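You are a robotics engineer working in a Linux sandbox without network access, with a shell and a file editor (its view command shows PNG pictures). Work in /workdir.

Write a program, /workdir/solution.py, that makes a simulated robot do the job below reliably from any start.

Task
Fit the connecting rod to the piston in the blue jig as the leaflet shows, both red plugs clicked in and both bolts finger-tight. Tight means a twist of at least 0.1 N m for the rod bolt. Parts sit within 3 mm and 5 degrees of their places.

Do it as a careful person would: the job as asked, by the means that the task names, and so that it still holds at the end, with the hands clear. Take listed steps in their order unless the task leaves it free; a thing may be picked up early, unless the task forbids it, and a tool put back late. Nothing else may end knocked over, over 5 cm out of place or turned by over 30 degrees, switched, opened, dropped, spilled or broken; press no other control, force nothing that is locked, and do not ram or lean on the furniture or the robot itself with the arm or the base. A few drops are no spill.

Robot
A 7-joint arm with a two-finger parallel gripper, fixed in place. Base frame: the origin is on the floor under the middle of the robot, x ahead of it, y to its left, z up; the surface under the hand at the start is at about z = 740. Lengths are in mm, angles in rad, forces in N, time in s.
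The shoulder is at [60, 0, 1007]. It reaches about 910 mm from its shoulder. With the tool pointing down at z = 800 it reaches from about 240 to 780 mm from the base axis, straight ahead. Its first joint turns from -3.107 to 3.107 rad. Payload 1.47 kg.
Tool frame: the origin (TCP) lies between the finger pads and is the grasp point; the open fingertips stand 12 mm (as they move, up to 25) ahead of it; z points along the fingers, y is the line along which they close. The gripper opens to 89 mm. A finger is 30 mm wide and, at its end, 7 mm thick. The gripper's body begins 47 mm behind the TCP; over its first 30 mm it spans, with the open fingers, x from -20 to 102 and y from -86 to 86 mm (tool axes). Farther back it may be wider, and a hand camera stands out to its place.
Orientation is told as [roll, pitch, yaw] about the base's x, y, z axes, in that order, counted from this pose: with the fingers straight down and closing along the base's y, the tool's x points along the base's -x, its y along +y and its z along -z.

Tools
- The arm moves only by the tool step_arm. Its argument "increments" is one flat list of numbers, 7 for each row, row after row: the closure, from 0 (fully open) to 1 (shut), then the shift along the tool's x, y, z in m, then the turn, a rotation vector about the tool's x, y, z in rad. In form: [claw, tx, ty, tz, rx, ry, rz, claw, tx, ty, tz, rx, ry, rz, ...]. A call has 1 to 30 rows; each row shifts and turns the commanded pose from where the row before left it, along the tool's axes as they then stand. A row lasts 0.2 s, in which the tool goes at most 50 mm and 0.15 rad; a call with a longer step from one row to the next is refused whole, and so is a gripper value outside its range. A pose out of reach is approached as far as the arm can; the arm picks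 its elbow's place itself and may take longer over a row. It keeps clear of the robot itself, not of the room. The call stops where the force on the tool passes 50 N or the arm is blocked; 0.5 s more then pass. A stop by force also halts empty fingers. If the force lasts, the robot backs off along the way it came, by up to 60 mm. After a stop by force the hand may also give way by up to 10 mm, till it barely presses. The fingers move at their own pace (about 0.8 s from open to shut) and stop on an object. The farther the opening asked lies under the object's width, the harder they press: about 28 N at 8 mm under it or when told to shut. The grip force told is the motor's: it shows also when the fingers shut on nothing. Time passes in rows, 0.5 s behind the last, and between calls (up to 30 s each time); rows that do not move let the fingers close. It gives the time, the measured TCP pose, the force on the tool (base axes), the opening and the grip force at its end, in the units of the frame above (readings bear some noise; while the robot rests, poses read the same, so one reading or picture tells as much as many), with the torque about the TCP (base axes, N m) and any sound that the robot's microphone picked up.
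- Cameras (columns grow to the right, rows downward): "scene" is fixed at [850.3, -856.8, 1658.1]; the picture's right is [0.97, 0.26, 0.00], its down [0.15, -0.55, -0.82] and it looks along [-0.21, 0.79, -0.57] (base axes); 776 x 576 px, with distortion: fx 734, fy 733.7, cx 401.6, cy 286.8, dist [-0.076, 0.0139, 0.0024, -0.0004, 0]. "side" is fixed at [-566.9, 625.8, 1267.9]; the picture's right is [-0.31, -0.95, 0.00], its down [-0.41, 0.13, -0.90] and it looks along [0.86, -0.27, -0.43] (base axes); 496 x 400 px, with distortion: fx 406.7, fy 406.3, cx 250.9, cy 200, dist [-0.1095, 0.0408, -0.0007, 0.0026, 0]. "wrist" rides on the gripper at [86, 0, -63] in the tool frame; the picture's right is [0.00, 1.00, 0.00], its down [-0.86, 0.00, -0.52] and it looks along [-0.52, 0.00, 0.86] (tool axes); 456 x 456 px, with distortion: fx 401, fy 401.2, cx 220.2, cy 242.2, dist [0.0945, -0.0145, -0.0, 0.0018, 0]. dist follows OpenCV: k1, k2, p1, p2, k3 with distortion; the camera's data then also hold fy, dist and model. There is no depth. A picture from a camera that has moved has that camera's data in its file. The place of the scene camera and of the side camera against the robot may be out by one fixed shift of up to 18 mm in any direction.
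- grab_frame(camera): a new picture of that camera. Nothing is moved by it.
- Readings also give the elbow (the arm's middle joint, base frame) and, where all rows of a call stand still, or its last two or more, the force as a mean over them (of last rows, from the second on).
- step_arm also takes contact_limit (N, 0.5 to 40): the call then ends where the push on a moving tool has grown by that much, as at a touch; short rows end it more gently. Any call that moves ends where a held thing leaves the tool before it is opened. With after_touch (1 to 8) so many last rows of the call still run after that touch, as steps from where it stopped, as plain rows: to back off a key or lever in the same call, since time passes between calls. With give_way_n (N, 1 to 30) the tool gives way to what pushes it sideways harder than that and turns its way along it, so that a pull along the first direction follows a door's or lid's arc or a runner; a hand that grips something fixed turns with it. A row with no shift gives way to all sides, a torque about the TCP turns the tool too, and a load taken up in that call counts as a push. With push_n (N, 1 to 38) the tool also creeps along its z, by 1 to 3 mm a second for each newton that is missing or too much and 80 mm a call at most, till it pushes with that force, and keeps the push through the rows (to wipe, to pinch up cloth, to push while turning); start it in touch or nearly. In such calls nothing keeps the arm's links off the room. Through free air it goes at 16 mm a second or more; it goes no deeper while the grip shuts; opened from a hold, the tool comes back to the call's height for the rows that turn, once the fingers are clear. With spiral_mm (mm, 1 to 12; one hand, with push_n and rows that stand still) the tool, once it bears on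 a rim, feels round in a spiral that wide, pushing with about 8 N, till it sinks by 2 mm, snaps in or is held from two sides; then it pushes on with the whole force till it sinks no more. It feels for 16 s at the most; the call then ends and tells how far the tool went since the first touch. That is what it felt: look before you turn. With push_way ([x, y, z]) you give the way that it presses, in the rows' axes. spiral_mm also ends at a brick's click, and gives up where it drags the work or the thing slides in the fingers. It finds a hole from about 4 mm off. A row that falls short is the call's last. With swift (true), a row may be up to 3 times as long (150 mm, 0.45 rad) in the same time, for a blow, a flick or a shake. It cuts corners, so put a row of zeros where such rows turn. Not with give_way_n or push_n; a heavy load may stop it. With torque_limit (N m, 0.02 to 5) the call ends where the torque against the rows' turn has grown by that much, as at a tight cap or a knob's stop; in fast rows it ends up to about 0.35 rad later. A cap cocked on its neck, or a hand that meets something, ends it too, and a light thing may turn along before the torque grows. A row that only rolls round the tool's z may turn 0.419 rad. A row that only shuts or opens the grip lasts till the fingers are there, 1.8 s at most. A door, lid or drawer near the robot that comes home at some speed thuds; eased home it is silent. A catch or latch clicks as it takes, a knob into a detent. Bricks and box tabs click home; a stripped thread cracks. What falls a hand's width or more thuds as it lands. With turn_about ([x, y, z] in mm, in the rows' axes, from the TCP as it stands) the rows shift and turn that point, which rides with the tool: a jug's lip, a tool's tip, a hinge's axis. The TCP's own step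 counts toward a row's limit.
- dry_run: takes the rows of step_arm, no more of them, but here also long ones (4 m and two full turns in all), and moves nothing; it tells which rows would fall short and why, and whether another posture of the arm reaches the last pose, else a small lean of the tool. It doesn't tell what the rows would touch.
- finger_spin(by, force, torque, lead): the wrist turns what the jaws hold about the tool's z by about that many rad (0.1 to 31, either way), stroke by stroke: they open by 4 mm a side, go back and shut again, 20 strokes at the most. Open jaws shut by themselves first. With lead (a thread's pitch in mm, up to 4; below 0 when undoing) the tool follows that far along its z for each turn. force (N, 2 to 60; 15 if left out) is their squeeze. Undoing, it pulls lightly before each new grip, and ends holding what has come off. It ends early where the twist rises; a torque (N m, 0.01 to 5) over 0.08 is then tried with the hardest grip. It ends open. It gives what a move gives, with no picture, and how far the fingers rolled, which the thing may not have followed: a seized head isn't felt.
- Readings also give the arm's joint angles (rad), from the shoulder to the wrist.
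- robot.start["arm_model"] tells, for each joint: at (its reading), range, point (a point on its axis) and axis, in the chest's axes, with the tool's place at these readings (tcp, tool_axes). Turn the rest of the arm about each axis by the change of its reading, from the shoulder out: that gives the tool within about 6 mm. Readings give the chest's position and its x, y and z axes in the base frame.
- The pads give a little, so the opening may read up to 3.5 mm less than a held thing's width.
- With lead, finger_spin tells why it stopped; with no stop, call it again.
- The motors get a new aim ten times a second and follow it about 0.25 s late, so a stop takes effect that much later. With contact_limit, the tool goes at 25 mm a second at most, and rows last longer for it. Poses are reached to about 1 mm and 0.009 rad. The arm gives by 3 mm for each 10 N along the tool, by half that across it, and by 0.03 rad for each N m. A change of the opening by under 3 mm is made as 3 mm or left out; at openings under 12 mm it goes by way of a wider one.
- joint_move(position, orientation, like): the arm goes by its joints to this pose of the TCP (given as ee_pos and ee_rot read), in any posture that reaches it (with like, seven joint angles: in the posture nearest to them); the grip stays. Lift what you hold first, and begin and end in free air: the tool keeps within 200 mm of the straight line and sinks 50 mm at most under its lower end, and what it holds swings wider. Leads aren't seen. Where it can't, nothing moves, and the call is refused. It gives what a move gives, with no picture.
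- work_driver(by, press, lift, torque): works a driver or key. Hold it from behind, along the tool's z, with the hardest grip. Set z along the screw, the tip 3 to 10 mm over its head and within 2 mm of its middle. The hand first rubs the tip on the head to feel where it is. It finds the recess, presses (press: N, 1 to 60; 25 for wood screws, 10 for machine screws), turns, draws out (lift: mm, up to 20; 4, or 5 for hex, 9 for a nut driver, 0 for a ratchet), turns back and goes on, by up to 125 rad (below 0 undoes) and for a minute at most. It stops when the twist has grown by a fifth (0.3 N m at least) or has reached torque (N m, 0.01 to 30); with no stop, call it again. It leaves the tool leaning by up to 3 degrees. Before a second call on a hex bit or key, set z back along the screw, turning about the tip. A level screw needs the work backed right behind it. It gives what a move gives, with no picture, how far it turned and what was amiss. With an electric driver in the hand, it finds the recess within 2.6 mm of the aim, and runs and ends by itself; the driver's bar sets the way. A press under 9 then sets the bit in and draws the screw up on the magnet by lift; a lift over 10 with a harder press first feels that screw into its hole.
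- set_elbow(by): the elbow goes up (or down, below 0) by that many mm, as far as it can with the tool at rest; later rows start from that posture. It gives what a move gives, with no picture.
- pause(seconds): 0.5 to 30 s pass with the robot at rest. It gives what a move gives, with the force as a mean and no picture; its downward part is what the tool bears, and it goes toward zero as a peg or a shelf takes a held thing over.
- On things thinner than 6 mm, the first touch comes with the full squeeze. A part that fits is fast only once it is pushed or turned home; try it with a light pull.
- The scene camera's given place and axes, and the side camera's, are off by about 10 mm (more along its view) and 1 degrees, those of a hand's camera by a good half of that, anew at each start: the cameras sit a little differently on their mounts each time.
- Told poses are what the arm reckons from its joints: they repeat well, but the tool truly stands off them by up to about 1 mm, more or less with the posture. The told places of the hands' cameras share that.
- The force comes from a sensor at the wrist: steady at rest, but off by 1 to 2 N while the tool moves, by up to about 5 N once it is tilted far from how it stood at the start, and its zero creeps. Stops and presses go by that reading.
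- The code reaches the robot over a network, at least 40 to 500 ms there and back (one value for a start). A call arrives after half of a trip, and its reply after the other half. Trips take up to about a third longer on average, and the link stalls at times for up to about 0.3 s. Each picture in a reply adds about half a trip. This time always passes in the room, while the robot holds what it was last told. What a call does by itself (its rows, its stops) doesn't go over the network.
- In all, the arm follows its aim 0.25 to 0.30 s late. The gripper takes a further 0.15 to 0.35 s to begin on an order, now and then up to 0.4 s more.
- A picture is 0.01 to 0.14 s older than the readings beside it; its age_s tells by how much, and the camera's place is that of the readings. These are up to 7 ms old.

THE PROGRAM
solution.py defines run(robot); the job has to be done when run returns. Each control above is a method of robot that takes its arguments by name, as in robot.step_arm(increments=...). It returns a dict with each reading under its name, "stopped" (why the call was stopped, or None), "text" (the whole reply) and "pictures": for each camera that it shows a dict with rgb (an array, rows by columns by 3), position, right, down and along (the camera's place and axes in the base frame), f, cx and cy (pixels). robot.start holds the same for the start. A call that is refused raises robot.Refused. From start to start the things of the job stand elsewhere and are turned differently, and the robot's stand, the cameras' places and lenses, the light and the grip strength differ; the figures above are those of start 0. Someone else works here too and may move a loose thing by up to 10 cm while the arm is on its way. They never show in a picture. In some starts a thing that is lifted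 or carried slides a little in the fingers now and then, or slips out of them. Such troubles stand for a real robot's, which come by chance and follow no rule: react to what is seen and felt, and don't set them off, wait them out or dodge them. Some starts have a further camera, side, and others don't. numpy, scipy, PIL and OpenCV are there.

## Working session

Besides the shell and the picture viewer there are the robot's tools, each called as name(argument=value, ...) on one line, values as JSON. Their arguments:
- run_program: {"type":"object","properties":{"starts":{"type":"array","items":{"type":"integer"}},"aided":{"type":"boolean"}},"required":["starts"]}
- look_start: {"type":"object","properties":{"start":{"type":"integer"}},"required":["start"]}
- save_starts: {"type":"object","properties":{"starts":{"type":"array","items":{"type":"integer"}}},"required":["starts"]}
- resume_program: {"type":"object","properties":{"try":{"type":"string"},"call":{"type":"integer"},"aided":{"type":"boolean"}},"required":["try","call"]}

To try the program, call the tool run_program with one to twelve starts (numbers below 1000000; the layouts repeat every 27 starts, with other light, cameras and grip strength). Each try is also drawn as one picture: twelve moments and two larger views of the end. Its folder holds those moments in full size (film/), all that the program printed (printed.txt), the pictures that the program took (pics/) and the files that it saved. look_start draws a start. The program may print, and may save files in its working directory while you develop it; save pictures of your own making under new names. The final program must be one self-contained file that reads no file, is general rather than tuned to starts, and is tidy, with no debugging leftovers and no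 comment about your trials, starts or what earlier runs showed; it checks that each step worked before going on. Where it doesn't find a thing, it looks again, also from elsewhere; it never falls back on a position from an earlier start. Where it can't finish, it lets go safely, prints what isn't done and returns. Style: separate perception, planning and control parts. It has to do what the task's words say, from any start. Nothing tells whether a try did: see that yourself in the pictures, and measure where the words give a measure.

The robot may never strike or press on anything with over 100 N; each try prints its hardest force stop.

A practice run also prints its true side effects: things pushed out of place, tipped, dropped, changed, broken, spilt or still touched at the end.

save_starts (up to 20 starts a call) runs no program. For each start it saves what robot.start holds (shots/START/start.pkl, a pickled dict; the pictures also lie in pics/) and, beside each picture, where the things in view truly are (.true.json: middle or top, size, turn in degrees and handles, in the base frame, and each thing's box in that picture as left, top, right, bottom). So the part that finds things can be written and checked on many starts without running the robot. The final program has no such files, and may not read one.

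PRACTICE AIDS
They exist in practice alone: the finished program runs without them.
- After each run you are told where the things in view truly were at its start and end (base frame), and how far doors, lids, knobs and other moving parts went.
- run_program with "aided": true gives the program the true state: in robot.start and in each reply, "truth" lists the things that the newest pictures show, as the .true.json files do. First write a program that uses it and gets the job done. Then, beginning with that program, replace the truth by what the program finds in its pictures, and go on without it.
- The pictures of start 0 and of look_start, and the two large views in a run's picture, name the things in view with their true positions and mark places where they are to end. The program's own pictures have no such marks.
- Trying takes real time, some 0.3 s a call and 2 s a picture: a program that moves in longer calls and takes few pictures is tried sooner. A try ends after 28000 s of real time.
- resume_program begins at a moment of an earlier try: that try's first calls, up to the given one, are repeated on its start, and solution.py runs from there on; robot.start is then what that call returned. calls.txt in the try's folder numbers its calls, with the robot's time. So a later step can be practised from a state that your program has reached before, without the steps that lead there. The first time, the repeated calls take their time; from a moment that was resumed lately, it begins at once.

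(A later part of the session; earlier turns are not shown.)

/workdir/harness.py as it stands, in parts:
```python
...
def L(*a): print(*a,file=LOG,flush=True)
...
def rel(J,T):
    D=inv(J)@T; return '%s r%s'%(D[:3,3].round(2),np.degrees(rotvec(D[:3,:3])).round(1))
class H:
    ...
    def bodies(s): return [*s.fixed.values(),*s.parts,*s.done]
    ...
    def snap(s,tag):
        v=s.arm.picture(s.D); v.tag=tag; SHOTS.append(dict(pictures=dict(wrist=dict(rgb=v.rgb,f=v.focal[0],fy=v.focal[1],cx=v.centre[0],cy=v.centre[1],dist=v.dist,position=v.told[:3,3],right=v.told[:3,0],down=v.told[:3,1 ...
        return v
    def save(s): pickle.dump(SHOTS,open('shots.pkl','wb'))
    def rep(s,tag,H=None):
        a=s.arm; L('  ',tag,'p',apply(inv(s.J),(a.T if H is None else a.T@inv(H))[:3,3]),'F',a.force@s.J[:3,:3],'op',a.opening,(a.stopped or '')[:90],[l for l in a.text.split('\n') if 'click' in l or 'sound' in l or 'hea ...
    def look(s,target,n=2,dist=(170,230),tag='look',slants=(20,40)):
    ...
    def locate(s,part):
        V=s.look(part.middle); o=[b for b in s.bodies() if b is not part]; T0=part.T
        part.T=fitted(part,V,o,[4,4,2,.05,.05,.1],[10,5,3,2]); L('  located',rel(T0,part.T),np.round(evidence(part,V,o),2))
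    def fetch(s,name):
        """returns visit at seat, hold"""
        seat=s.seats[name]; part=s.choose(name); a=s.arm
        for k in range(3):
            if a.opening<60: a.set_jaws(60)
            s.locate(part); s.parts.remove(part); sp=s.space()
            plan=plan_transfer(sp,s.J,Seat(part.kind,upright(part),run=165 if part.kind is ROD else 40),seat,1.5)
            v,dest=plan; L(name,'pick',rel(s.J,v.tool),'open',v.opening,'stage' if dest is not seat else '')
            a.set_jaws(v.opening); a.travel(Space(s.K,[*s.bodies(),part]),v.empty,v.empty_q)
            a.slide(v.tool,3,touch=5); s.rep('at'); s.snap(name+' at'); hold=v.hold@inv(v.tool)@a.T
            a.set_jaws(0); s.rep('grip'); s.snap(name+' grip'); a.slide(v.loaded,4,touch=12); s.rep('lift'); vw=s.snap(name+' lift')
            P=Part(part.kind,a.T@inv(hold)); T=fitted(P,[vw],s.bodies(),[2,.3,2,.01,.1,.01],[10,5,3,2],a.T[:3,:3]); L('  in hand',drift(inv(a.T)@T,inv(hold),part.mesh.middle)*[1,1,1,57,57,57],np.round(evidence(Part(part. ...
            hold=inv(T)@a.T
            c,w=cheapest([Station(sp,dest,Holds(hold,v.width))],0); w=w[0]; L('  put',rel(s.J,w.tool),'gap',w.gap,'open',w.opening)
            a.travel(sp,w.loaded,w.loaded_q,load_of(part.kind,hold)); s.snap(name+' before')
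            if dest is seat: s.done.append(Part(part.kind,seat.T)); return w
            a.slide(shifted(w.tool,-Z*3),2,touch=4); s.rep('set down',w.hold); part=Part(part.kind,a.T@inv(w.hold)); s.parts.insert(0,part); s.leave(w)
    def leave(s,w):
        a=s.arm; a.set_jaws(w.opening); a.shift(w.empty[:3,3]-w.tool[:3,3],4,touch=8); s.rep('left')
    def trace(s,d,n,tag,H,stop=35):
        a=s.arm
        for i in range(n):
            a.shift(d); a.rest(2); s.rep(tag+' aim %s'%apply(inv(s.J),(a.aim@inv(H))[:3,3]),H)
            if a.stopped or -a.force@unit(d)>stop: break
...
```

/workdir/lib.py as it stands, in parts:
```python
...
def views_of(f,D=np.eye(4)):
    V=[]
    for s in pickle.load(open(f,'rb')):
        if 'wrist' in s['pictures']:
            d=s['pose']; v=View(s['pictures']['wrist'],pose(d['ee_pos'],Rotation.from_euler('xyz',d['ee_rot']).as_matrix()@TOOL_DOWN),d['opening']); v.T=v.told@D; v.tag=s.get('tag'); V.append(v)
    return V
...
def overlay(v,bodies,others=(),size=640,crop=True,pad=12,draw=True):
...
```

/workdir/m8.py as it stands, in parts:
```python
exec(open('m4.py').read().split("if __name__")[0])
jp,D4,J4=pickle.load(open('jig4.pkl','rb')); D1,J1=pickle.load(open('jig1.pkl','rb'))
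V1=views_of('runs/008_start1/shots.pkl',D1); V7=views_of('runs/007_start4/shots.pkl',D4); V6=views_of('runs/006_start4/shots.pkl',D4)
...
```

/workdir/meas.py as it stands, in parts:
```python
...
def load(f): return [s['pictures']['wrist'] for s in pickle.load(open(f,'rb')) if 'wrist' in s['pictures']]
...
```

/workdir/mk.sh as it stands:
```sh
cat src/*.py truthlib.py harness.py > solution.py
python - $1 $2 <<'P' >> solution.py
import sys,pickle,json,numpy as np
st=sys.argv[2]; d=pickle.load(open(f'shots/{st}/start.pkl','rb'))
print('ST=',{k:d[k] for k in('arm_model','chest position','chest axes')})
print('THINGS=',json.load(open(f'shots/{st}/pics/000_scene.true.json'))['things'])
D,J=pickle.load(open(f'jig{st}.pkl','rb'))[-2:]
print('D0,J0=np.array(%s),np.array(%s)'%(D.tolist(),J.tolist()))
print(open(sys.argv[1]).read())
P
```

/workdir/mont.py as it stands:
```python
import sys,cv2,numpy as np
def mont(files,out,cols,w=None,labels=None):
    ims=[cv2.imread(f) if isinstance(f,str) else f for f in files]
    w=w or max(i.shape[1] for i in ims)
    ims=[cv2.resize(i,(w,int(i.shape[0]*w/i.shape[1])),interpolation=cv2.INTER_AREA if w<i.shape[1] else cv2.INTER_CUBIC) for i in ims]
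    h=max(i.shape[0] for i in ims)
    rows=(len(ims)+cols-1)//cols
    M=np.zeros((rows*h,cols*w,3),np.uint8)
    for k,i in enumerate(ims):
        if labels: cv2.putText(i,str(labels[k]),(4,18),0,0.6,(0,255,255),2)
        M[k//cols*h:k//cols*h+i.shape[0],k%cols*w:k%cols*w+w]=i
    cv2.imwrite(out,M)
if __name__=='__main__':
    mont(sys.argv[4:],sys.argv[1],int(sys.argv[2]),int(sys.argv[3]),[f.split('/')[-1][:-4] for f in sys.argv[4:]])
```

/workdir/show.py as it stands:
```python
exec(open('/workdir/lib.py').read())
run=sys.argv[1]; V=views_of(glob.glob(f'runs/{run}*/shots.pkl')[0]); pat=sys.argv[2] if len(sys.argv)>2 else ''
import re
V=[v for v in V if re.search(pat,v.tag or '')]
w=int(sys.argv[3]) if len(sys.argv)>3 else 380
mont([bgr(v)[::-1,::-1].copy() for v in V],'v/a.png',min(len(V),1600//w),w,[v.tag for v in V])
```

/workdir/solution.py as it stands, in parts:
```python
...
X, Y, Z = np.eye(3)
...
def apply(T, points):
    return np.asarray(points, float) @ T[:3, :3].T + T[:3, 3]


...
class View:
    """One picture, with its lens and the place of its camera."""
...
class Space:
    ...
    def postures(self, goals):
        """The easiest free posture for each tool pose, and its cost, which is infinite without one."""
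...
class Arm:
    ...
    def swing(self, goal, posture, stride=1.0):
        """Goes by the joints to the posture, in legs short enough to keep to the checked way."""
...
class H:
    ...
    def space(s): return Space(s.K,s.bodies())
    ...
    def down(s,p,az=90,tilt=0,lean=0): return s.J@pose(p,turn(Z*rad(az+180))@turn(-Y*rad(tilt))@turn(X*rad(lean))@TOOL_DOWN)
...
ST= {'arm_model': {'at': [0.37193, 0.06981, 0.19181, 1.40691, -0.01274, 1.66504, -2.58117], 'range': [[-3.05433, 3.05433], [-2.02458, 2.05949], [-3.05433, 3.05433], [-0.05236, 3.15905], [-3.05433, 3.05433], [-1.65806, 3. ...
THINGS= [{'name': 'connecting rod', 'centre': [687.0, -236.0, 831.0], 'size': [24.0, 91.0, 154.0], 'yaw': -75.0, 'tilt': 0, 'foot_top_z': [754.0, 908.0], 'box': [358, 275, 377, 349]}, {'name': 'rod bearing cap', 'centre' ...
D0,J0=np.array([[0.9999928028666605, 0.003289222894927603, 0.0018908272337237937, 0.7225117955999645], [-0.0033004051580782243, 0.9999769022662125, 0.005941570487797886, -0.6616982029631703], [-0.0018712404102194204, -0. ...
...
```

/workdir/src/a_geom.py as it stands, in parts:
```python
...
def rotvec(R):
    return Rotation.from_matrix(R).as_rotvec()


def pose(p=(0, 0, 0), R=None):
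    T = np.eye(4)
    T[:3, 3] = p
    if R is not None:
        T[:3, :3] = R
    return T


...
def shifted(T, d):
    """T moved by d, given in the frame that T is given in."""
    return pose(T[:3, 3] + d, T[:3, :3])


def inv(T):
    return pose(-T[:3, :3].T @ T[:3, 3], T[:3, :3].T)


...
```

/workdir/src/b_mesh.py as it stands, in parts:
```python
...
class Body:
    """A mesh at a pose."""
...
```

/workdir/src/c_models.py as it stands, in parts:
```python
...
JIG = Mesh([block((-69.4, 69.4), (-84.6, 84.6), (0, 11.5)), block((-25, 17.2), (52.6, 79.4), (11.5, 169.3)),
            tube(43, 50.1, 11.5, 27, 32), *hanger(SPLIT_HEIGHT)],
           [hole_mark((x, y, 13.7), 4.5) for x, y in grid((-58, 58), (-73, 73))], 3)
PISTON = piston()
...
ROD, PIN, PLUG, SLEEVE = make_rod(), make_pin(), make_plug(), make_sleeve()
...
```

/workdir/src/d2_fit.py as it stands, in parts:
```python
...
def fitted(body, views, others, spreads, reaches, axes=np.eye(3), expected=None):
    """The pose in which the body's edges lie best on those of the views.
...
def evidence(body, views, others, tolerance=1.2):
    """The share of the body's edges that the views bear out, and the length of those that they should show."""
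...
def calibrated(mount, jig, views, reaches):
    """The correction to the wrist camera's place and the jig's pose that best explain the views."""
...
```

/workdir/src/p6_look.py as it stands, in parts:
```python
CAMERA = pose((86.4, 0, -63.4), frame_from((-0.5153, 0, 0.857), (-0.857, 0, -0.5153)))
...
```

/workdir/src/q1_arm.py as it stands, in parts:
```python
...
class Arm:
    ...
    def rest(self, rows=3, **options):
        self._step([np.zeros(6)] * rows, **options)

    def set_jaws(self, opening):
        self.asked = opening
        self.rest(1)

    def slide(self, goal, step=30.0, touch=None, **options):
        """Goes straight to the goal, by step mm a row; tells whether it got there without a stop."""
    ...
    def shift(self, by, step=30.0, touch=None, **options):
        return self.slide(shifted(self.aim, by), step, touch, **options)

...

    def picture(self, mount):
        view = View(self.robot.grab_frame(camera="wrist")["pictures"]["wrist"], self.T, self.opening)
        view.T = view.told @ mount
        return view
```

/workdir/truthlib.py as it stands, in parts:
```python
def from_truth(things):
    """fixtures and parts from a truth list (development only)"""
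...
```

resume_program(try="017_start1", call=72)

```text
start 1: the program ran to its end; ended at 351 s after 113 calls; force stops 0; side effects: none; picture: runs/018_start1/film.png
truly, at the start (base frame, mm): connecting rod middle [687.0, -236.0, 831.0], turned -75.0 degrees; rod bearing cap middle [507.0, -143.0, 757.0], turned -137.0 degrees; bare piston middle [636.0, -90.0, 790.0], turned -90.0 degrees; gudgeon pin middle [584.0, 182.0, 761.0], turned -88.0 degrees; bearing shell middle [753.0, -464.0, 753.0], turned 173.0 degrees; bearing shell middle [678.0, -453.0, 753.0], turned -98.0 degrees; yellow transit core middle [604.0, -482.0, 768.0], turned 36.0 degrees; dowel sleeve middle [515.0, -11.0, 748.0], turned -128.0 degrees; dowel sleeve middle [516.0, 146.0, 756.0], turned -11.0 degrees; red pin plug middle [600.0, 108.0, 767.0], turned 79.0 degrees; red pin plug middle [520.0, -362.0, 767.0], turned 84.0 degrees; rod bolt middle [700.0, 167.0, 755.0], turned 76.0 degrees; rod bolt middle [671.0, 121.0, 755.0], turned 138.0 degrees; rod leaflet middle [623.0, 454.0, 873.0], turned -95.0 degrees
truly, at the end (base frame, mm): connecting rod middle [636.0, -89.0, 859.0], turned 90.0 degrees; rod bearing cap middle [507.0, -143.0, 757.0], turned -137.0 degrees; bare piston middle [636.0, -89.0, 790.0], turned -89.0 degrees; gudgeon pin middle [636.0, -88.0, 801.0], turned 90.0 degrees; bearing shell middle [753.0, -464.0, 753.0], turned 173.0 degrees; bearing shell middle [678.0, -453.0, 753.0], turned -98.0 degrees; yellow transit core middle [604.0, -482.0, 768.0], turned 36.0 degrees; dowel sleeve middle [672.0, -88.0, 940.0], turned -142.0 degrees; dowel sleeve middle [599.0, -90.0, 939.0], turned 159.0 degrees; red pin plug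 middle [636.0, -52.0, 801.0], turned -179.0 degrees; red pin plug middle [688.0, -187.0, 762.0], turned -69.0 degrees; rod bolt middle [698.0, 167.0, 755.0], turned 138.0 degrees; rod bolt middle [670.0, 120.0, 755.0], turned -159.0 degrees; orange rod stand middle [696.0, -233.0, 816.0], turned -75.0 degrees; wide parts board middle [620.0, 110.0, 759.0], turned -94.0 degrees; narrow parts board middle [610.0, -363.0, 753.0], turned -89.0 degrees
```

```bash
cd /workdir; cat runs/018_start1/log.txt; rm -f v/a.png; python show.py 018 'before|touch|left|sleeves' 320
```

```text
   rest p [-62.1    0.04  82.14] F [-6.51 -1.42 -0.99] op 16.0  []
clock: 155.2
ee_pos: [636.3, -27.4, 823.0]
ee_rot: [-0.003, -0.164, -1.578]
contact_force: [-1.3, 6.4, -1.0]
mean force: [-1.43, 6.51, -1.0]
moment: [0.12, -0.01, -0.04]
opening: 16.0
grip_force: 28.2
joint angles: [0.002, 0.527, 0.003, 1.758, -0.216, 0.876, -1.419]
elbow: [253.0, -0.0, 1234.1]
joints allow a turn about the tool's z of: [5.236, -1.92]
chest position: [0.1, 0.2, 1007.0]
chest axes: [[1.0, 0.0, 0.0], [0.0, 1.0, -0.0002], [0.0, 0.0002, 1.0]]
   pull p [-62.2    0.14  82.04] F [-2.5  -0.7  -1.89] op 16.0  []
  located [ 0.16 -0.43 -0.03] r[-7.4 -0.1 -0. ] [  0.47 388.21]
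right plug pick [ 297.7  -115.75   46.65] r[179.1   2.  -16. ] open 28.5 
   at p [ 297.45 -115.79   46.71] F [-0.4 -0.4  0.2] op 28.6  []
   grip p [ 297.55 -115.89   46.81] F [-0.42 -0.4   0.2 ] op 15.6  []
   lift p [ 298.32 -116.13   86.61] F [-0.3 -0.2 -0.3] op 15.6  []
  in hand [0.03 0.01 0.26 0.08 0.24 0.42] [  0.52 140.91]
  put [ 62.05 -10.09  78.63] r[-149.6   -4.2   13.3] gap 0 open 23.5
   plug p [56.15 -0.19 59.37] F [ 1.9 -1.1  0.3] op 15.6 stopped in row 15: the force on the tool changed by as much as was asked; the commanded po []
   push aim [54.83 -0.   60.8 ] p [56.23  0.45 60.23] F [ 3.04 -0.76  0.81] op 15.6  []
   push aim [53.63 -0.   60.8 ] p [56.19  0.42 60.38] F [ 4.82 -0.67  0.59] op 15.6  []
   push aim [52.43  0.   60.8 ] p [56.24  0.31 60.28] F [ 5.53 -0.37  1.32] op 15.6  []
   push aim [51.23  0.   60.8 ] p [56.19  0.31 60.42] F [ 6.81 -0.63  0.22] op 15.6  []
   push aim [50.03  0.   60.8 ] p [56.22  0.18 60.42] F [ 7.54 -0.58  0.88] op 15.6  []
   left p [ 69.71 -32.23 116.33] F [ 0.2 -1.   1.3] op 23.5  []
  located [ 0.36  0.04 -0.38] r[ 1.  -1.7 -0.8] [  0.45 141.34]
rear sleeve pick [ -79.69 -120.91   33.82] r[  0.1 178.2  -0.5] open 24.4 
   at p [ -79.89 -121.     34.14] F [-0.2 -0.2  0.2] op 24.5  []
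   grip p [ -79.99 -121.     34.24] F [-0.1  -0.18  0.3 ] op 11.6  []
   lift p [ -80.01 -121.14   74.34] F [-0.1 -0.1  0.1] op 11.6  []
  in hand [ 3.71 -0.25 -3.07 -0.46  0.38  0.  ] [ 0.53 91.52]
  put [  3.36  36.86 222.26] r[ -0.2 179.8  -0.6] gap 3 open 19.4
   sleeve p [ -0.12  35.99 206.9 ] F [-0.2 -0.2  1.1] op 11.6 stopped in row 17: the force on the tool changed by as much as was asked; the commanded po []
   push aim [  0.02  36.51 205.7 ] p [ -0.12  36.09 206.9 ] F [-0.23  0.31  2.85] op 11.6  []
   push aim [  0.02  36.51 204.5 ] p [ -0.12  36.24 206.9 ] F [-0.37 -0.46  4.39] op 11.6  []
   push aim [  0.01  36.51 203.3 ] p [ -0.07  36.24 206.89] F [-0.57 -1.42  6.94] op 11.6  []
   push aim [  0.01  36.51 202.1 ] p [ -0.07  36.36 206.89] F [-0.65 -1.87  8.15] op 11.6  []
   left p [  2.92  36.39 270.16] F [-0.4 -0.3  0.2] op 19.7  []
  located [-0.36 -0.62 -0.13] r[ 0.3 -3.4 -2.9] [  0.63 140.86]
front sleeve pick [-240.04 -125.81   42.06] r[-68.1 164.8   4.6] open 24.4 
   at p [-240.18 -125.63   42.15] F [ 0.  -0.4  0.7] op 24.8  []
   grip p [-240.18 -125.73   42.05] F [-0.08 -0.5   0.7 ] op 11.6  []
   lift p [-239.7  -126.18   81.95] F [-0.2 -0.3 -0.1] op 11.6  []
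  in hand [ 0.75  0.22 -0.23 -0.03  8.47 -0.  ] [ 0.56 90.78]
  put [  8.69 -34.19 223.79] r[176.9  23.1 -13.1] gap 3 open 19.4
   sleeve p [ -0.74 -36.61 203.46] F [-0.5 -0.1  0.7] op 11.6 stopped in row 20: the force on the tool changed by as much as was asked; the commanded po []
   push aim [  0.01 -36.49 202.26] p [ -0.66 -36.51 203.37] F [-0.53 -0.05  2.53] op 11.6  []
   push aim [  0.01 -36.49 201.06] p [ -0.67 -36.46 203.37] F [-0.66 -0.66  4.06] op 11.6  []
   push aim [  0.01 -36.49 199.86] p [ -0.57 -36.36 203.37] F [-0.84 -1.85  6.93] op 11.6  []
   push aim [  0.   -36.5  198.66] p [ -0.61 -36.23 203.37] F [-0.95 -2.48  8.41] op 11.6  []
   left p [ 14.8  -32.83 267.64] F [-0.4  0.2 -0.1] op 19.7  []
```

View /workdir/v/a.png

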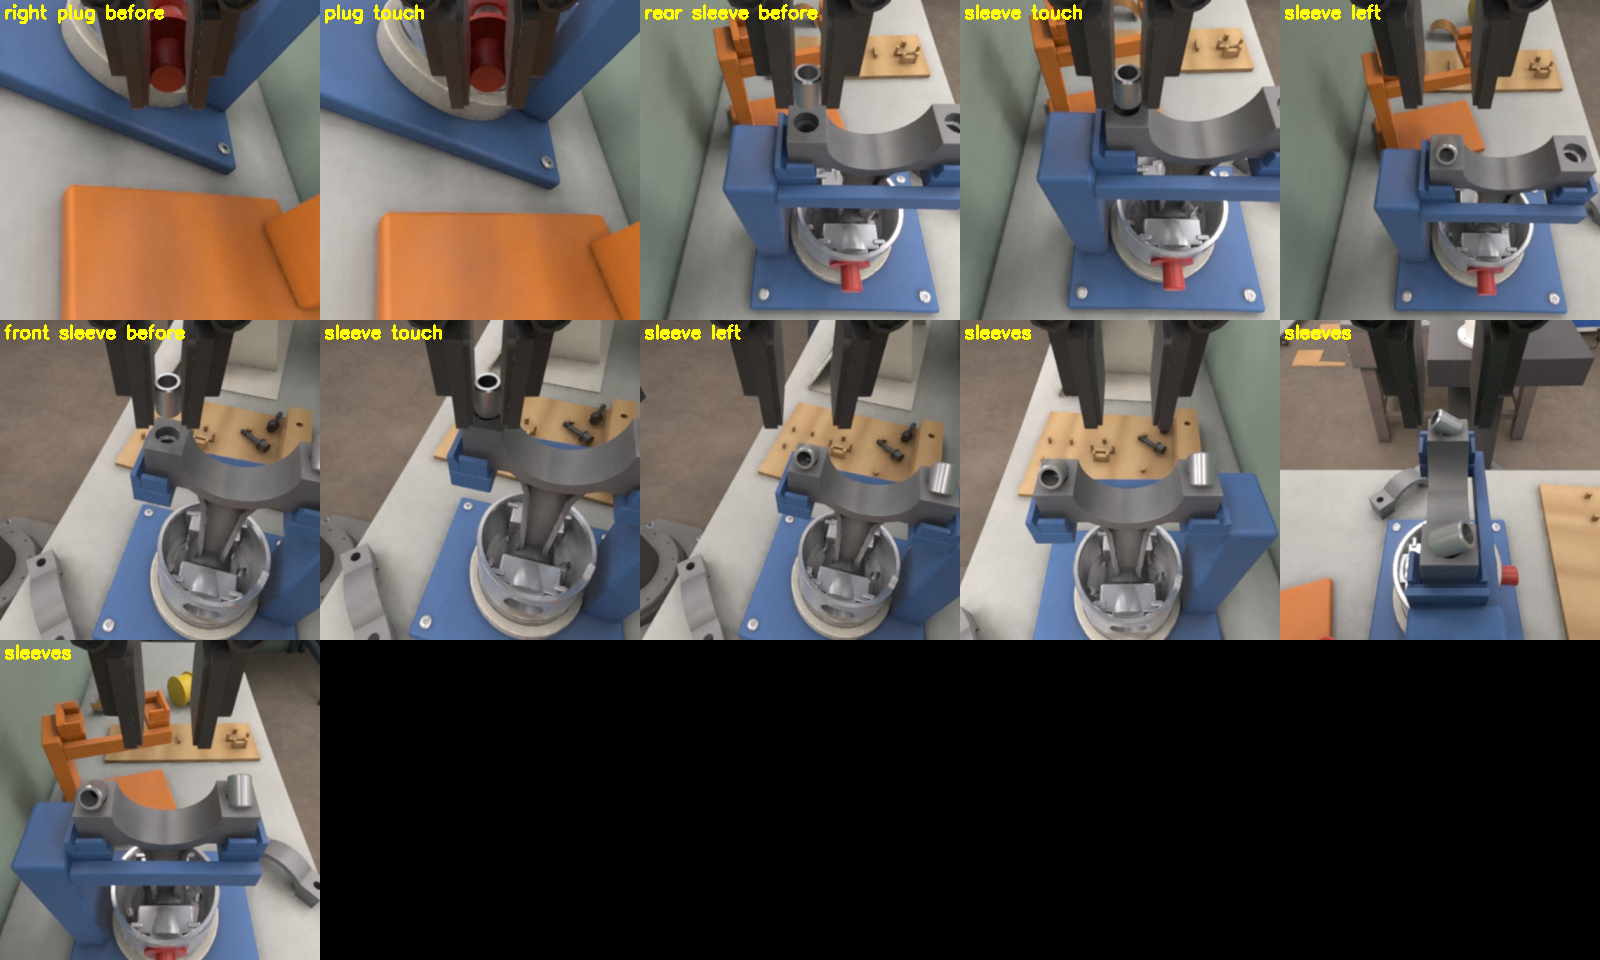

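```bash
cd /workdir; rm -f v/a.png; python - <<'E'
exec(open('/workdir/lib.py').read())
D,J=pickle.load(open('jig1.pkl','rb'))
V=views_of('runs/018_start1/shots.pkl',D); V0=views_of('runs/017_start1/shots.pkl',D)
print([v.tag for v in V])
for v in V0+V:
    b=Body(JIG,J); e=evidence(b,[v],[Body(PISTON,J),Body(ROD.mesh,J@pose([0,0,196]))])
    if e[1]>150:
        T=fitted(b,[v],[Body(PISTON,J),Body(ROD.mesh,J@pose([0,0,196]))],[1,1,1,1e-4,1e-4,1e-4],[4,2]); print(v.tag,np.round(e,2),(inv(J)@T)[:3,3])
j,fixed,parts=from_truth(json.load(open('shots/1/pics/000_scene.true.json'))['things'])
p=[p for p in parts if p.kind is PLUG][1]; p.T=shifted(p.T,J[:3,3]-j[:3,3]); p.T=fitted(p,V[:2],[],[4,4,2,.05,.05,.1],[10,5,3,2])
s=[p for p in parts if p.kind is SLEEVE][0]; s.T=shifted(s.T,J[:3,3]-j[:3,3]); i=[v.tag for v in V].index('rear sleeve at'); s.T=fitted(s,V[i-2:i],[],[4,4,2,.01,.01,.1],[10,5,3,2])
ims=[overlay(v,[p],size=400) for v in V[:4]]+[overlay(v,[s],size=400) for v in V[i-2:i+2]]
mont(ims,'v/a.png',4,400)
E
```

```text
['look', 'look', 'right plug at', 'right plug grip', 'right plug lift', 'right plug before', 'plug touch', 'look', 'look', 'rear sleeve at', 'rear sleeve grip', 'rear sleeve lift', 'rear sleeve before', 'sleeve touch', 'sleeve left', 'look', 'look', 'front sleeve at', 'front sleeve grip', 'front sleeve lift', 'front sleeve before', 'sleeve touch', 'sleeve left', 'sleeves', 'sleeves', 'sleeves']
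look [  0.35 423.24] [-1.06 -0.46 -1.72]
look [  0.33 422.48] [-1.04 -0.79 -1.86]
rod at [  0.47 244.34] [-0.96  0.02 -1.73]
rod grip [  0.45 244.22] [-0.96 -0.02 -1.83]
rod lift [  0.46 282.22] [-0.21 -0.05 -1.35]
rod before [  0.52 346.12] [ 0.01  0.45 -0.  ]
pin before [  0.32 381.72] [-0.32 -0.26 -0.74]
left plug before [  0.38 518.3 ] [-0.42 -0.3  -1.17]
plug touch [  0.42 677.38] [ 0.7   0.16 -0.77]
right plug before [  0.26 421.61] [ 0.01 -1.    0.56]
plug touch [  0.28 473.58] [-0.12 -0.93  0.37]
look [  0.51 159.89] [-1.87  0.87 -2.75]
look [  0.5  239.32] [ 0.47 -0.07  0.48]
rear sleeve lift [  0.49 230.68] [ 0.59  0.08 -0.27]
rear sleeve before [  0.45 914.73] [-0.11 -0.   -0.57]
sleeve touch [  0.46 919.58] [ 0.13 -0.22 -0.48]
sleeve left [  0.45 876.15] [-0.03 -0.09 -0.24]
front sleeve before [  0.51 539.49] [-0.15  0.16 -0.52]
sleeve touch [  0.54 544.51] [-0.16  0.06 -0.41]
sleeve left [  0.48 577.88] [-0.18  0.07 -0.78]
sleeves [  0.44 611.77] [-0.05  0.01 -0.6 ]
sleeves [  0.49 628.53] [-0.14  0.14 -0.25]
sleeves [  0.45 758.6 ] [ 0.08 -0.13 -0.14]
```

View /workdir/v/a.png

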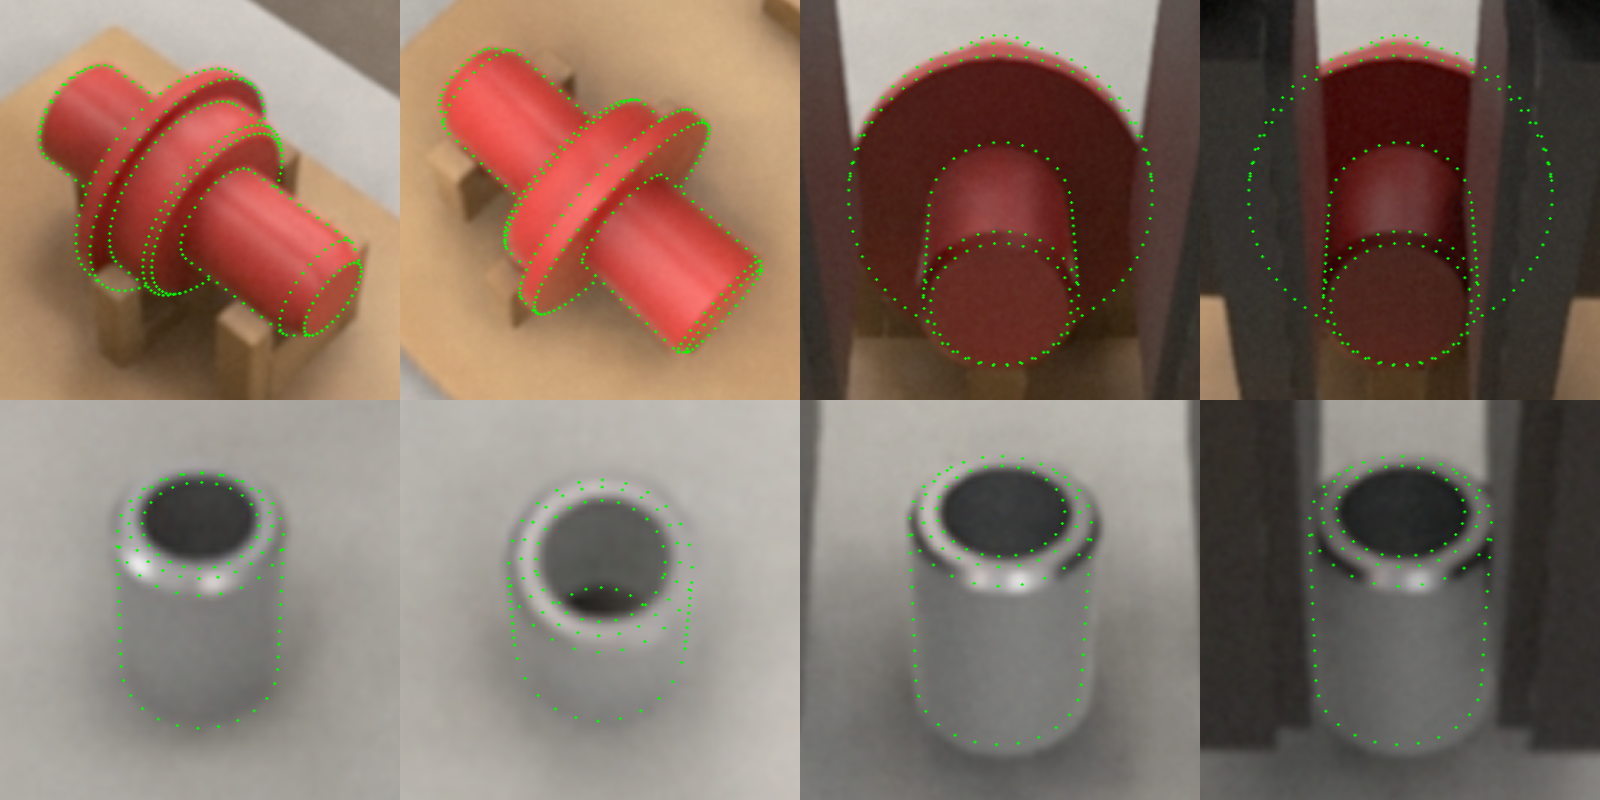

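```bash
cd /workdir; python - <<'E'
exec(open('/workdir/lib.py').read())
D,J=pickle.load(open('jig1.pkl','rb'))
V=views_of('runs/018_start1/shots.pkl',D); V0=views_of('runs/017_start1/shots.pkl',D); V8=views_of('runs/008_start1/shots.pkl',D)
M=np.array([[*(inv(v.tool)@v.told)[:3,3],*np.degrees(rotvec((inv(CAMERA)@inv(v.tool)@v.told)[:3,:3]))] for v in V0+V]); print(M.mean(0),M.std(0),np.abs(M-M.mean(0)).max(0))
for name,W in (('8',[v for v in V8 if v.tag=='jig']),('new',[v for v in V0+V if evidence(Body(JIG,J),[v],[])[1]>200])):
    D2,J2=calibrated(D,J,W,[4,2,2]); print(name,D2[:3,3],np.degrees(rotvec(D2[:3,:3])),J2[:3,3],np.degrees(rotvec(J[:3,:3].T@J2[:3,:3])))
    print(np.array([(inv(J2)@fitted(Body(JIG,J2),[v],[Body(PISTON,J2),Body(ROD.mesh,J@pose([0,0,196]))],[1,1,1,1e-4,1e-4,1e-4],[4,2]))[:3,3] for v in W]).T)
print(D[:3,3],np.degrees(rotvec(D[:3,:3])),J[:3,3])
print(V[0].focal,V[0].centre,V[0].dist)
E
```

```text
[ 86.18  -0.07 -63.64  -0.12   0.01  -0.01] [0.39 0.42 0.23 0.11 0.07 0.06] [0.66 0.71 0.63 0.21 0.2  0.11]
8 [ 0.69 -0.69 -0.67] [-0.33  0.12 -0.2 ] [636.47 -89.7  740.54] [-0.02  0.02  0.02]
[[-0.19 -0.15  0.04 -0.05 -0.05 -0.16  0.07 -0.22 -0.14 -0.41  0.04  0.21]
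 [-0.15  0.07 -0.05 -0.08 -0.08  0.15  0.22 -0.07 -0.17 -0.21 -0.07 -0.  ]
 [ 0.49  0.58 -0.23  0.29 -0.04  0.68 -0.3   0.51 -0.21 -0.59  0.31 -0.1 ]]
new [ 0.9  -1.89  0.48] [-0.44  0.06 -0.16] [636.39 -89.37 738.9 ] [-0.02  0.07 -0.05]
[[-1.44 -1.39 -0.74 -0.78 -0.12  0.17 -0.18 -0.32  0.86  0.59 -0.2   0.37  0.67 -0.12  0.05  0.03 -0.03 -0.02 -0.11  0.01  0.04  0.24]
 [ 0.29 -0.04  0.25  0.24  0.38  0.32 -0.22 -0.26  0.27 -0.36 -0.12  0.04  0.14  0.06 -0.16 -0.06  0.14  0.04  0.06  0.    0.2  -0.05]
 [-0.21 -0.36 -0.95 -1.08 -0.69  0.72 -0.04 -0.51 -0.01 -0.25  0.77  1.06  0.33 -0.22 -0.02  0.13  0.05  0.16 -0.19 -0.04  0.44  0.31]]
[ 0.72 -0.66 -0.62] [-0.34  0.11 -0.19] [636.47 -89.66 740.98]
[401.  401.2] [220.2 242.2] [ 0.09 -0.01 -0.    0.    0.  ]
```

```bash
cd /workdir; python - <<'E'
s=open('src/q1_arm.py').read()
s=s.replace('''    def picture(self, mount):
''','''    def picture(self, mount):
        self.rest(2)
''')
open('src/q1_arm.py','w').write(s)
s=open('harness.py').read()
s=s.replace("""s.snap(name+' at'); hold=v.hold@inv(v.tool)@a.T
""","""va=s.snap(name+' at'); T0=part.T; part.T=fitted(part,[*s.V,va,va],s.bodies(),[1,1,1,.02,.02,.02],[4,2]); L('  at fit',rel(T0,part.T))
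            hold=v.hold@inv(v.tool)@T0@inv(part.T)@a.T; D=inv(hold); c=apply(D,part.mesh.middle); L('  off centre',c[1]); hold=inv(shifted(D,-Y*c[1]))
""")
s=s.replace("            hold=inv(T)@a.T\n","")
s=s.replace("V=s.look(part.middle);","V=s.V=s.look(part.middle);")
s=s.replace("""s.snap(name+' before')
""","""vb=s.snap(name+' before')
            if dest is seat:
                T=fitted(Body(JIG,s.J),[vb],[s.fixed['piston'],*s.done,*s.parts,s.fixed['stand'],Body(part.mesh,a.T@inv(hold))],[.7,.7,.7,1e-4,1e-4,1e-4],[4,2]); d=T[:3,3]-s.J[:3,3]; L('  jig seen',d@s.J[:3,:3],'servo',(a.T[:3,3]-a.aim[:3,3])@s.J[:3,:3])
                w.tool=shifted(w.tool,d); w.empty=shifted(w.empty,d); s.d=d
""")
open('harness.py','w').write(s)
E
cat > e12.py <<'E'
def run(robot):
    s=H(robot,ST,D0,J0,THINGS,('rod','pin','left plug')); a=s.arm; R=J0[:3,0]
    try:
        a.asked=0; a.shift(-R*5); a.set_jaws(24); a.shift(-R*30,4)
        for i in range(4):
            v=View(robot.grab_frame(camera='wrist')['pictures']['wrist']); L(i,(inv(a.T)@v.told)[:3,3],a.T[:3,3]); a.rest(1)
        w=s.fetch('right plug'); w.tool=shifted(w.tool,Z*2.5); a.slide(shifted(w.tool,R*31)); a.slide(shifted(w.tool,-R*6),1.5,touch=6); s.rep('plug',w.hold); s.snap('plug touch')
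        a.rest(5,push_n=15,spiral_mm=4,push_way=(-R@a.aim[:3,:3]).tolist()); s.rep('spiral',w.hold); L(a.text); s.snap('plug touch'); a.aim=a.T
        a.rest(); s.rep('rest',w.hold); s.leave(w)
        for n in ('rear sleeve','front sleeve'):
            w=s.fetch(n)
            if n[0]=='f': w.tool=shifted(w.tool,R*2); a.shift(R*2)
            a.slide(shifted(w.tool,-Z*(8+w.gap)),1,touch=4); s.rep('sleeve',w.hold); s.snap('sleeve touch')
            if n[0]=='f': a.rest(5,push_n=6,spiral_mm=3,push_way=(-Z@a.aim[:3,:3]).tolist()); s.rep('spiral',w.hold); L(a.text[:600]); s.snap('sleeve touch'); a.aim=a.T
            else: s.trace(-Z*1.2,4,'push',w.hold,15)
            s.leave(w); s.snap('sleeve left')
        s.look(apply(J0,[0,0,200]),3,(140,170),'sleeves',(20,40,60))
    finally: s.save()
E
sh mk.sh e12.py 1; python -c "exec(open('solution.py').read())"
```

```text
(no output)
```

resume_program(try="017_start1", call=72)

```text
start 1: the program ran to its end; ended at 401 s after 137 calls; force stops 0; side effects: none; picture: runs/019_start1/film.png
truly, at the start (base frame, mm): connecting rod middle [687.0, -236.0, 831.0], turned -75.0 degrees; rod bearing cap middle [507.0, -143.0, 757.0], turned -137.0 degrees; bare piston middle [636.0, -90.0, 790.0], turned -90.0 degrees; gudgeon pin middle [584.0, 182.0, 761.0], turned -88.0 degrees; bearing shell middle [753.0, -464.0, 753.0], turned 173.0 degrees; bearing shell middle [678.0, -453.0, 753.0], turned -98.0 degrees; yellow transit core middle [604.0, -482.0, 768.0], turned 36.0 degrees; dowel sleeve middle [515.0, -11.0, 748.0], turned -128.0 degrees; dowel sleeve middle [516.0, 146.0, 756.0], turned -11.0 degrees; red pin plug middle [600.0, 108.0, 767.0], turned 79.0 degrees; red pin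 plug middle [520.0, -362.0, 767.0], turned 84.0 degrees; rod bolt middle [700.0, 167.0, 755.0], turned 76.0 degrees; rod bolt middle [671.0, 121.0, 755.0], turned 138.0 degrees; rod leaflet middle [623.0, 454.0, 873.0], turned -95.0 degrees
truly, at the end (base frame, mm): connecting rod middle [636.0, -89.0, 859.0], turned 90.0 degrees; rod bearing cap middle [507.0, -143.0, 757.0], turned -137.0 degrees; bare piston middle [636.0, -89.0, 790.0], turned -91.0 degrees; gudgeon pin middle [636.0, -89.0, 801.0], turned 89.0 degrees; bearing shell middle [753.0, -464.0, 753.0], turned 173.0 degrees; bearing shell middle [678.0, -453.0, 753.0], turned -98.0 degrees; yellow transit core middle [604.0, -482.0, 768.0], turned 36.0 degrees; dowel sleeve middle [671.0, -89.0, 939.0], turned 153.0 degrees; dowel sleeve middle [599.0, -89.0, 937.0], turned 142.0 degrees; red pin plug middle [637.0, -52.0, 801.0], turned 179.0 degrees; red pin plug middle [636.0, -126.0, 801.0], turned -1.0 degrees; rod bolt middle [698.0, 167.0, 755.0], turned 138.0 degrees; rod bolt middle [670.0, 120.0, 755.0], turned -159.0 degrees; orange rod stand middle [696.0, -233.0, 816.0], turned -75.0 degrees; wide parts board middle [620.0, 110.0, 759.0], turned -94.0 degrees; narrow parts board middle [610.0, -363.0, 753.0], turned -89.0 degrees
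```

```bash
cd /workdir; cat runs/019_start1/log.txt | grep -v "^chest\|^elbow\|^joint"; rm -f v/a.png; python show.py 019 'touch|left|sleeves' 320
```

```text
0 [ 86.4   -0.41 -63.84] [636.4   2.8 822.8]
1 [ 86.31  -0.4  -63.72] [636.5   2.5 822.9]
2 [ 86.31  -0.4  -63.72] [636.5   2.5 822.9]
3 [ 86.31  -0.4  -63.72] [636.5   2.5 822.9]
  located [ 0.35 -0.28 -0.01] r[-7.3 -0.  -0.3] [  0.48 383.77]
right plug pick [ 297.62 -115.92   46.5 ] r[179.1   1.9 -15.9] open 28.5 
   at p [ 297.75 -115.89   46.21] F [-0.4 -0.3  0.3] op 28.6  []
  at fit [-0.05  0.17 -0.09] r[ 0.1  0.4 -0.1]
  off centre 0.26229755895961804
   grip p [ 297.95 -115.79   46.61] F [-0.37 -0.29  0.28] op 15.6  []
   lift p [ 297.42 -116.43   86.21] F [-0.2 -0.3 -0.3] op 15.6  []
  in hand [ 0.4   0.23 -0.05  0.11 -0.22  0.42] [  0.58 132.55]
  put [ 62.59 -10.    78.18] r[-149.5   -3.7   13.6] gap 0 open 23.5
  jig seen [ 0.26 -1.05 -1.09] servo [ 1.19  1.18 -0.93]
      *** heard: snap 219.7
   plug p [39.58 -0.57 60.76] F [ 2.1 -0.6  1.1] op 15.6 stopped in row 25: the force on the tool changed by as much as was asked; the commanded po ['heard: snap']
   spiral p [38.25 -1.59 61.26] F [ 8.22 -1.69  1.35] op 15.6  []
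clock: 238.0
ee_pos: [625.5, -150.2, 820.9]
ee_rot: [-0.463, -0.136, 1.63]
contact_force: [2.4, -6.0, -2.4]
mean force: [-1.68, -8.22, 1.36]
moment: [-0.14, -0.04, -0.11]
opening: 15.6
grip_force: 27.9
the tool went since the first touch: [-0.3, 1.7, 1.5]
   rest p [38.12 -1.85 61.53] F [ 8.74  2.94 -1.33] op 15.6  []
   left p [ 60.68 -13.46  84.42] F [ 1.3 -0.2  1.8] op 23.5 stopped in row 3: the force on the tool changed by as much as was asked; the commanded pos []
  located [ 0.05 -0.44 -1.29] r[-0.8 -1.1 -0.3] [  0.47 136.88]
rear sleeve pick [ -79.53 -120.64   32.92] r[109.1 141.9  -1.4] open 24.4 
   at p [ -79.39 -120.9    33.54] F [-0.2 -0.3  0.3] op 24.5  []
  at fit [-0.07 -0.27  0.37] r[1.3 1.5 0.5]
  off centre -0.39495232666741303
   grip p [ -79.39 -120.8    32.74] F [-0.26 -0.22  0.28] op 11.2  []
   lift p [ -79.31 -120.25   73.74] F [-0.4 -0.2  0.1] op 11.2  []
  in hand [ 1.05 -0.19 -3.25 -0.28  3.78  0.05] [ 0.67 85.59]
  put [  0.7   36.89 222.43] r[173.5  46.1  -2.9] gap 0 open 19.4
  jig seen [ 0.4   0.29 -0.13] servo [-0.48  1.04 -0.96]
   sleeve p [ -0.74  37.54 200.04] F [-0.3 -0.3  1. ] op 11.2 stopped in row 22: the force on the tool changed by as much as was asked; the commanded po []
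   push aim [  0.25  36.68 198.84] p [ -0.6   37.77 200.04] F [-0.09  0.18  2.73] op 11.2  []
   push aim [  0.24  36.68 197.64] p [ -0.6   37.77 200.04] F [-0.21 -0.57  4.28] op 11.2  []
   push aim [  0.24  36.67 196.44] p [ -0.68  37.84 200.04] F [ 0.63 -0.85  6.22] op 11.2  []
   push aim [  0.24  36.67 195.24] p [ -0.62  37.81 200.04] F [-0.51 -0.45  7.17] op 11.2  []
   left p [  1.21  37.99 266.57] F [-0.3  0.   0.2] op 19.7  []
  located [-0.94 -0.07 -0.93] r[ 2.5 -2.1 -0.4] [  0.6 133.1]
front sleeve pick [-239.54 -125.9    41.52] r[  68.4 -165.3   -4.9] open 24.4 
   at p [-239.58 -125.93   41.55] F [-0.3  0.   0.3] op 24.8  []
  at fit [0.13 0.02 0.23] r[-1.5  2.3 -0.5]
  off centre 0.07367695968916736
   grip p [-239.58 -126.03   41.55] F [-0.34 -0.07  0.22] op 11.6  []
   lift p [-239.1  -126.18   81.45] F [-0.3 -0.2  0.1] op 11.6  []
  in hand [-1.22 -0.2   0.64 -1.09  3.75  0.09] [ 0.54 91.73]
  put [  6.13 -33.56 223.15] r[175.6  23.8  -1.3] gap 1.5 open 19.4
  jig seen [-0.02 -0.16 -0.55] servo [ 0.08 -0.02  0.  ]
   sleeve p [  2.55 -37.28 202.98] F [-0.3  0.   0.7] op 11.6 stopped in row 19: the force on the tool changed by as much as was asked; the commanded po []
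   spiral p [ -0.74 -36.61 195.48] F [-0.03 -0.27  4.86] op 11.6 stopped in row 5: it sank and bears again, or is held from two sides; the commanded pose i []
clock: 384.9
ee_pos: [602.3, -94.7, 962.0]
ee_rot: [0.037, -0.018, 1.845]
contact_force: [0.2, 0.6, 1.0]
mean force: [-0.28, 0.04, 4.86]
moment: [-0.02, 0.01, 0.01]
opening: 11.6
grip_force: 28.0
the tool went since the first touch: [-0.1, 3.2, -7.4]
stopped in row 5: it sank and bears again, or is held from two sides; the commanded pose is now t
   left p [  3.7  -31.52 265.36] F [-0.3 -0.2 -0.2] op 19.7  []
```

View /workdir/v/a.png

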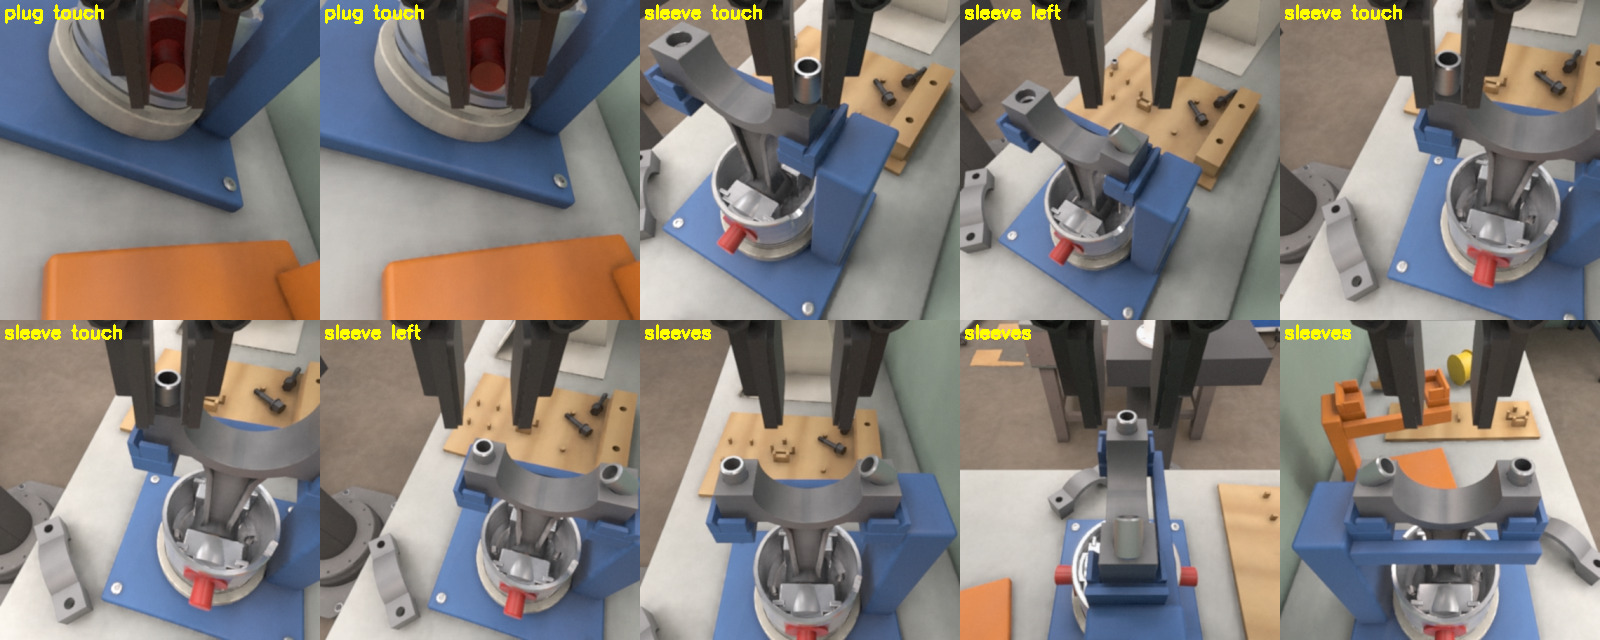

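```bash
cd /workdir; cat > e13.py <<'E'
def run(robot):
    s=H(robot,ST,D0,J0,THINGS); a=s.arm; rng=np.random.default_rng(0)
    def e(tag):
        b=a.T; a.rest(2); L('  %-10s'%tag,(b[:3,3]-a.aim[:3,3]),(a.T[:3,3]-a.aim[:3,3]),(rotvec(a.T[:3,:3]@a.aim[:3,:3].T)*1000).round(1))
    for k in range(5):
        G=s.down([rng.uniform(-100,100),-60,330],rng.choice([0,180,-90,-45]),rng.uniform(-20,20),rng.uniform(-15,15)); q=s.space().postures(G[None])[0][0]; L(k,q)
        a.swing(G,q); e('jump')
        a.swing(shifted(G,[.5,0,0]),q); e('jump .5')
        a.swing(shifted(G,[.5,-.7,0]),q); e('jump .7')
        a.shift(-Z*20,1.5,touch=5); e('down touch')
        a.shift(Z*20,4); e('up')
        a.shift(X*.6); e('x .6')
        a.shift(-Z*100,5,touch=12); e('down100')
        a.swing(a.aim,a.q); e('rejump')
        a.shift(Z*100,30); e('up100')
E
sh mk.sh e13.py 1; python -c "exec(open('solution.py').read())"
```

```text
(no output)
```

run_program(starts=[1])

```text
start 1: the program crashed; ended at 10 s after 4 calls; force stops 1, the hardest at 50 N; side effects: none; picture: runs/020_start1/film.png
truly, at the start (base frame, mm): connecting rod middle [687.0, -236.0, 831.0], turned -75.0 degrees; rod bearing cap middle [507.0, -143.0, 757.0], turned -137.0 degrees; bare piston middle [636.0, -90.0, 790.0], turned -90.0 degrees; gudgeon pin middle [584.0, 182.0, 761.0], turned -88.0 degrees; bearing shell middle [753.0, -464.0, 753.0], turned 173.0 degrees; bearing shell middle [678.0, -453.0, 753.0], turned -98.0 degrees; yellow transit core middle [604.0, -482.0, 768.0], turned 36.0 degrees; dowel sleeve middle [515.0, -11.0, 748.0], turned -128.0 degrees; dowel sleeve middle [516.0, 146.0, 756.0], turned -11.0 degrees; red pin plug middle [600.0, 108.0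, 767.0], turned 79.0 degrees; red pin plug middle [520.0, -362.0, 767.0], turned 84.0 degrees; rod bolt middle [700.0, 167.0, 755.0], turned 76.0 degrees; rod bolt middle [671.0, 121.0, 755.0], turned 138.0 degrees; rod leaflet middle [623.0, 454.0, 873.0], turned -95.0 degrees
truly, at the end (base frame, mm): connecting rod middle [687.0, -236.0, 831.0], turned -75.0 degrees; rod bearing cap middle [507.0, -143.0, 757.0], turned -137.0 degrees; bare piston middle [636.0, -90.0, 790.0], turned -90.0 degrees; gudgeon pin middle [584.0, 182.0, 761.0], turned -88.0 degrees; bearing shell middle [753.0, -464.0, 753.0], turned 173.0 degrees; bearing shell middle [678.0, -453.0, 753.0], turned -98.0 degrees; yellow transit core middle [604.0, -482.0, 768.0], turned 36.0 degrees; dowel sleeve middle [515.0, -11.0, 748.0], turned -128.0 degrees; dowel sleeve middle [516.0, 146.0, 756.0], turned -11.0 degrees; red pin plug middle [600.0, 108.0, 767.0], turned 79.0 degrees; red pin plug middle [520.0, -362.0, 767.0], turned 84.0 degrees; rod bolt middle [700.0, 167.0, 755.0], turned 76.0 degrees; rod bolt middle [671.0, 121.0, 755.0], turned 138.0 degrees
Traceback (most recent call last):
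  File "solution.py", line 1446, in run
    a.swing(shifted(G,[.5,0,0]),q); e('jump .5')
    ~~~~~~~^^^^^^^^^^^^^^^^^^^^^^^
  File "solution.py", line 1308, in swing
    raise Setback(f"the arm was stopped on its way ({self.stopped})")
<run_path>.Setback: the arm was stopped on its way (the force on the tool passed its limit at 50 N (the readings are from after the stop); the commanded pose is now the measured one)
```

```bash
cd /workdir; cat runs/020_start1/log.txt
```

```text
0 [0. 0. 0. 0. 0. 0. 0.]
  jump       [ 0.33  0.42 -0.15] [0.23 0.32 0.05] [ 0.1 -0.1 -1. ]
```

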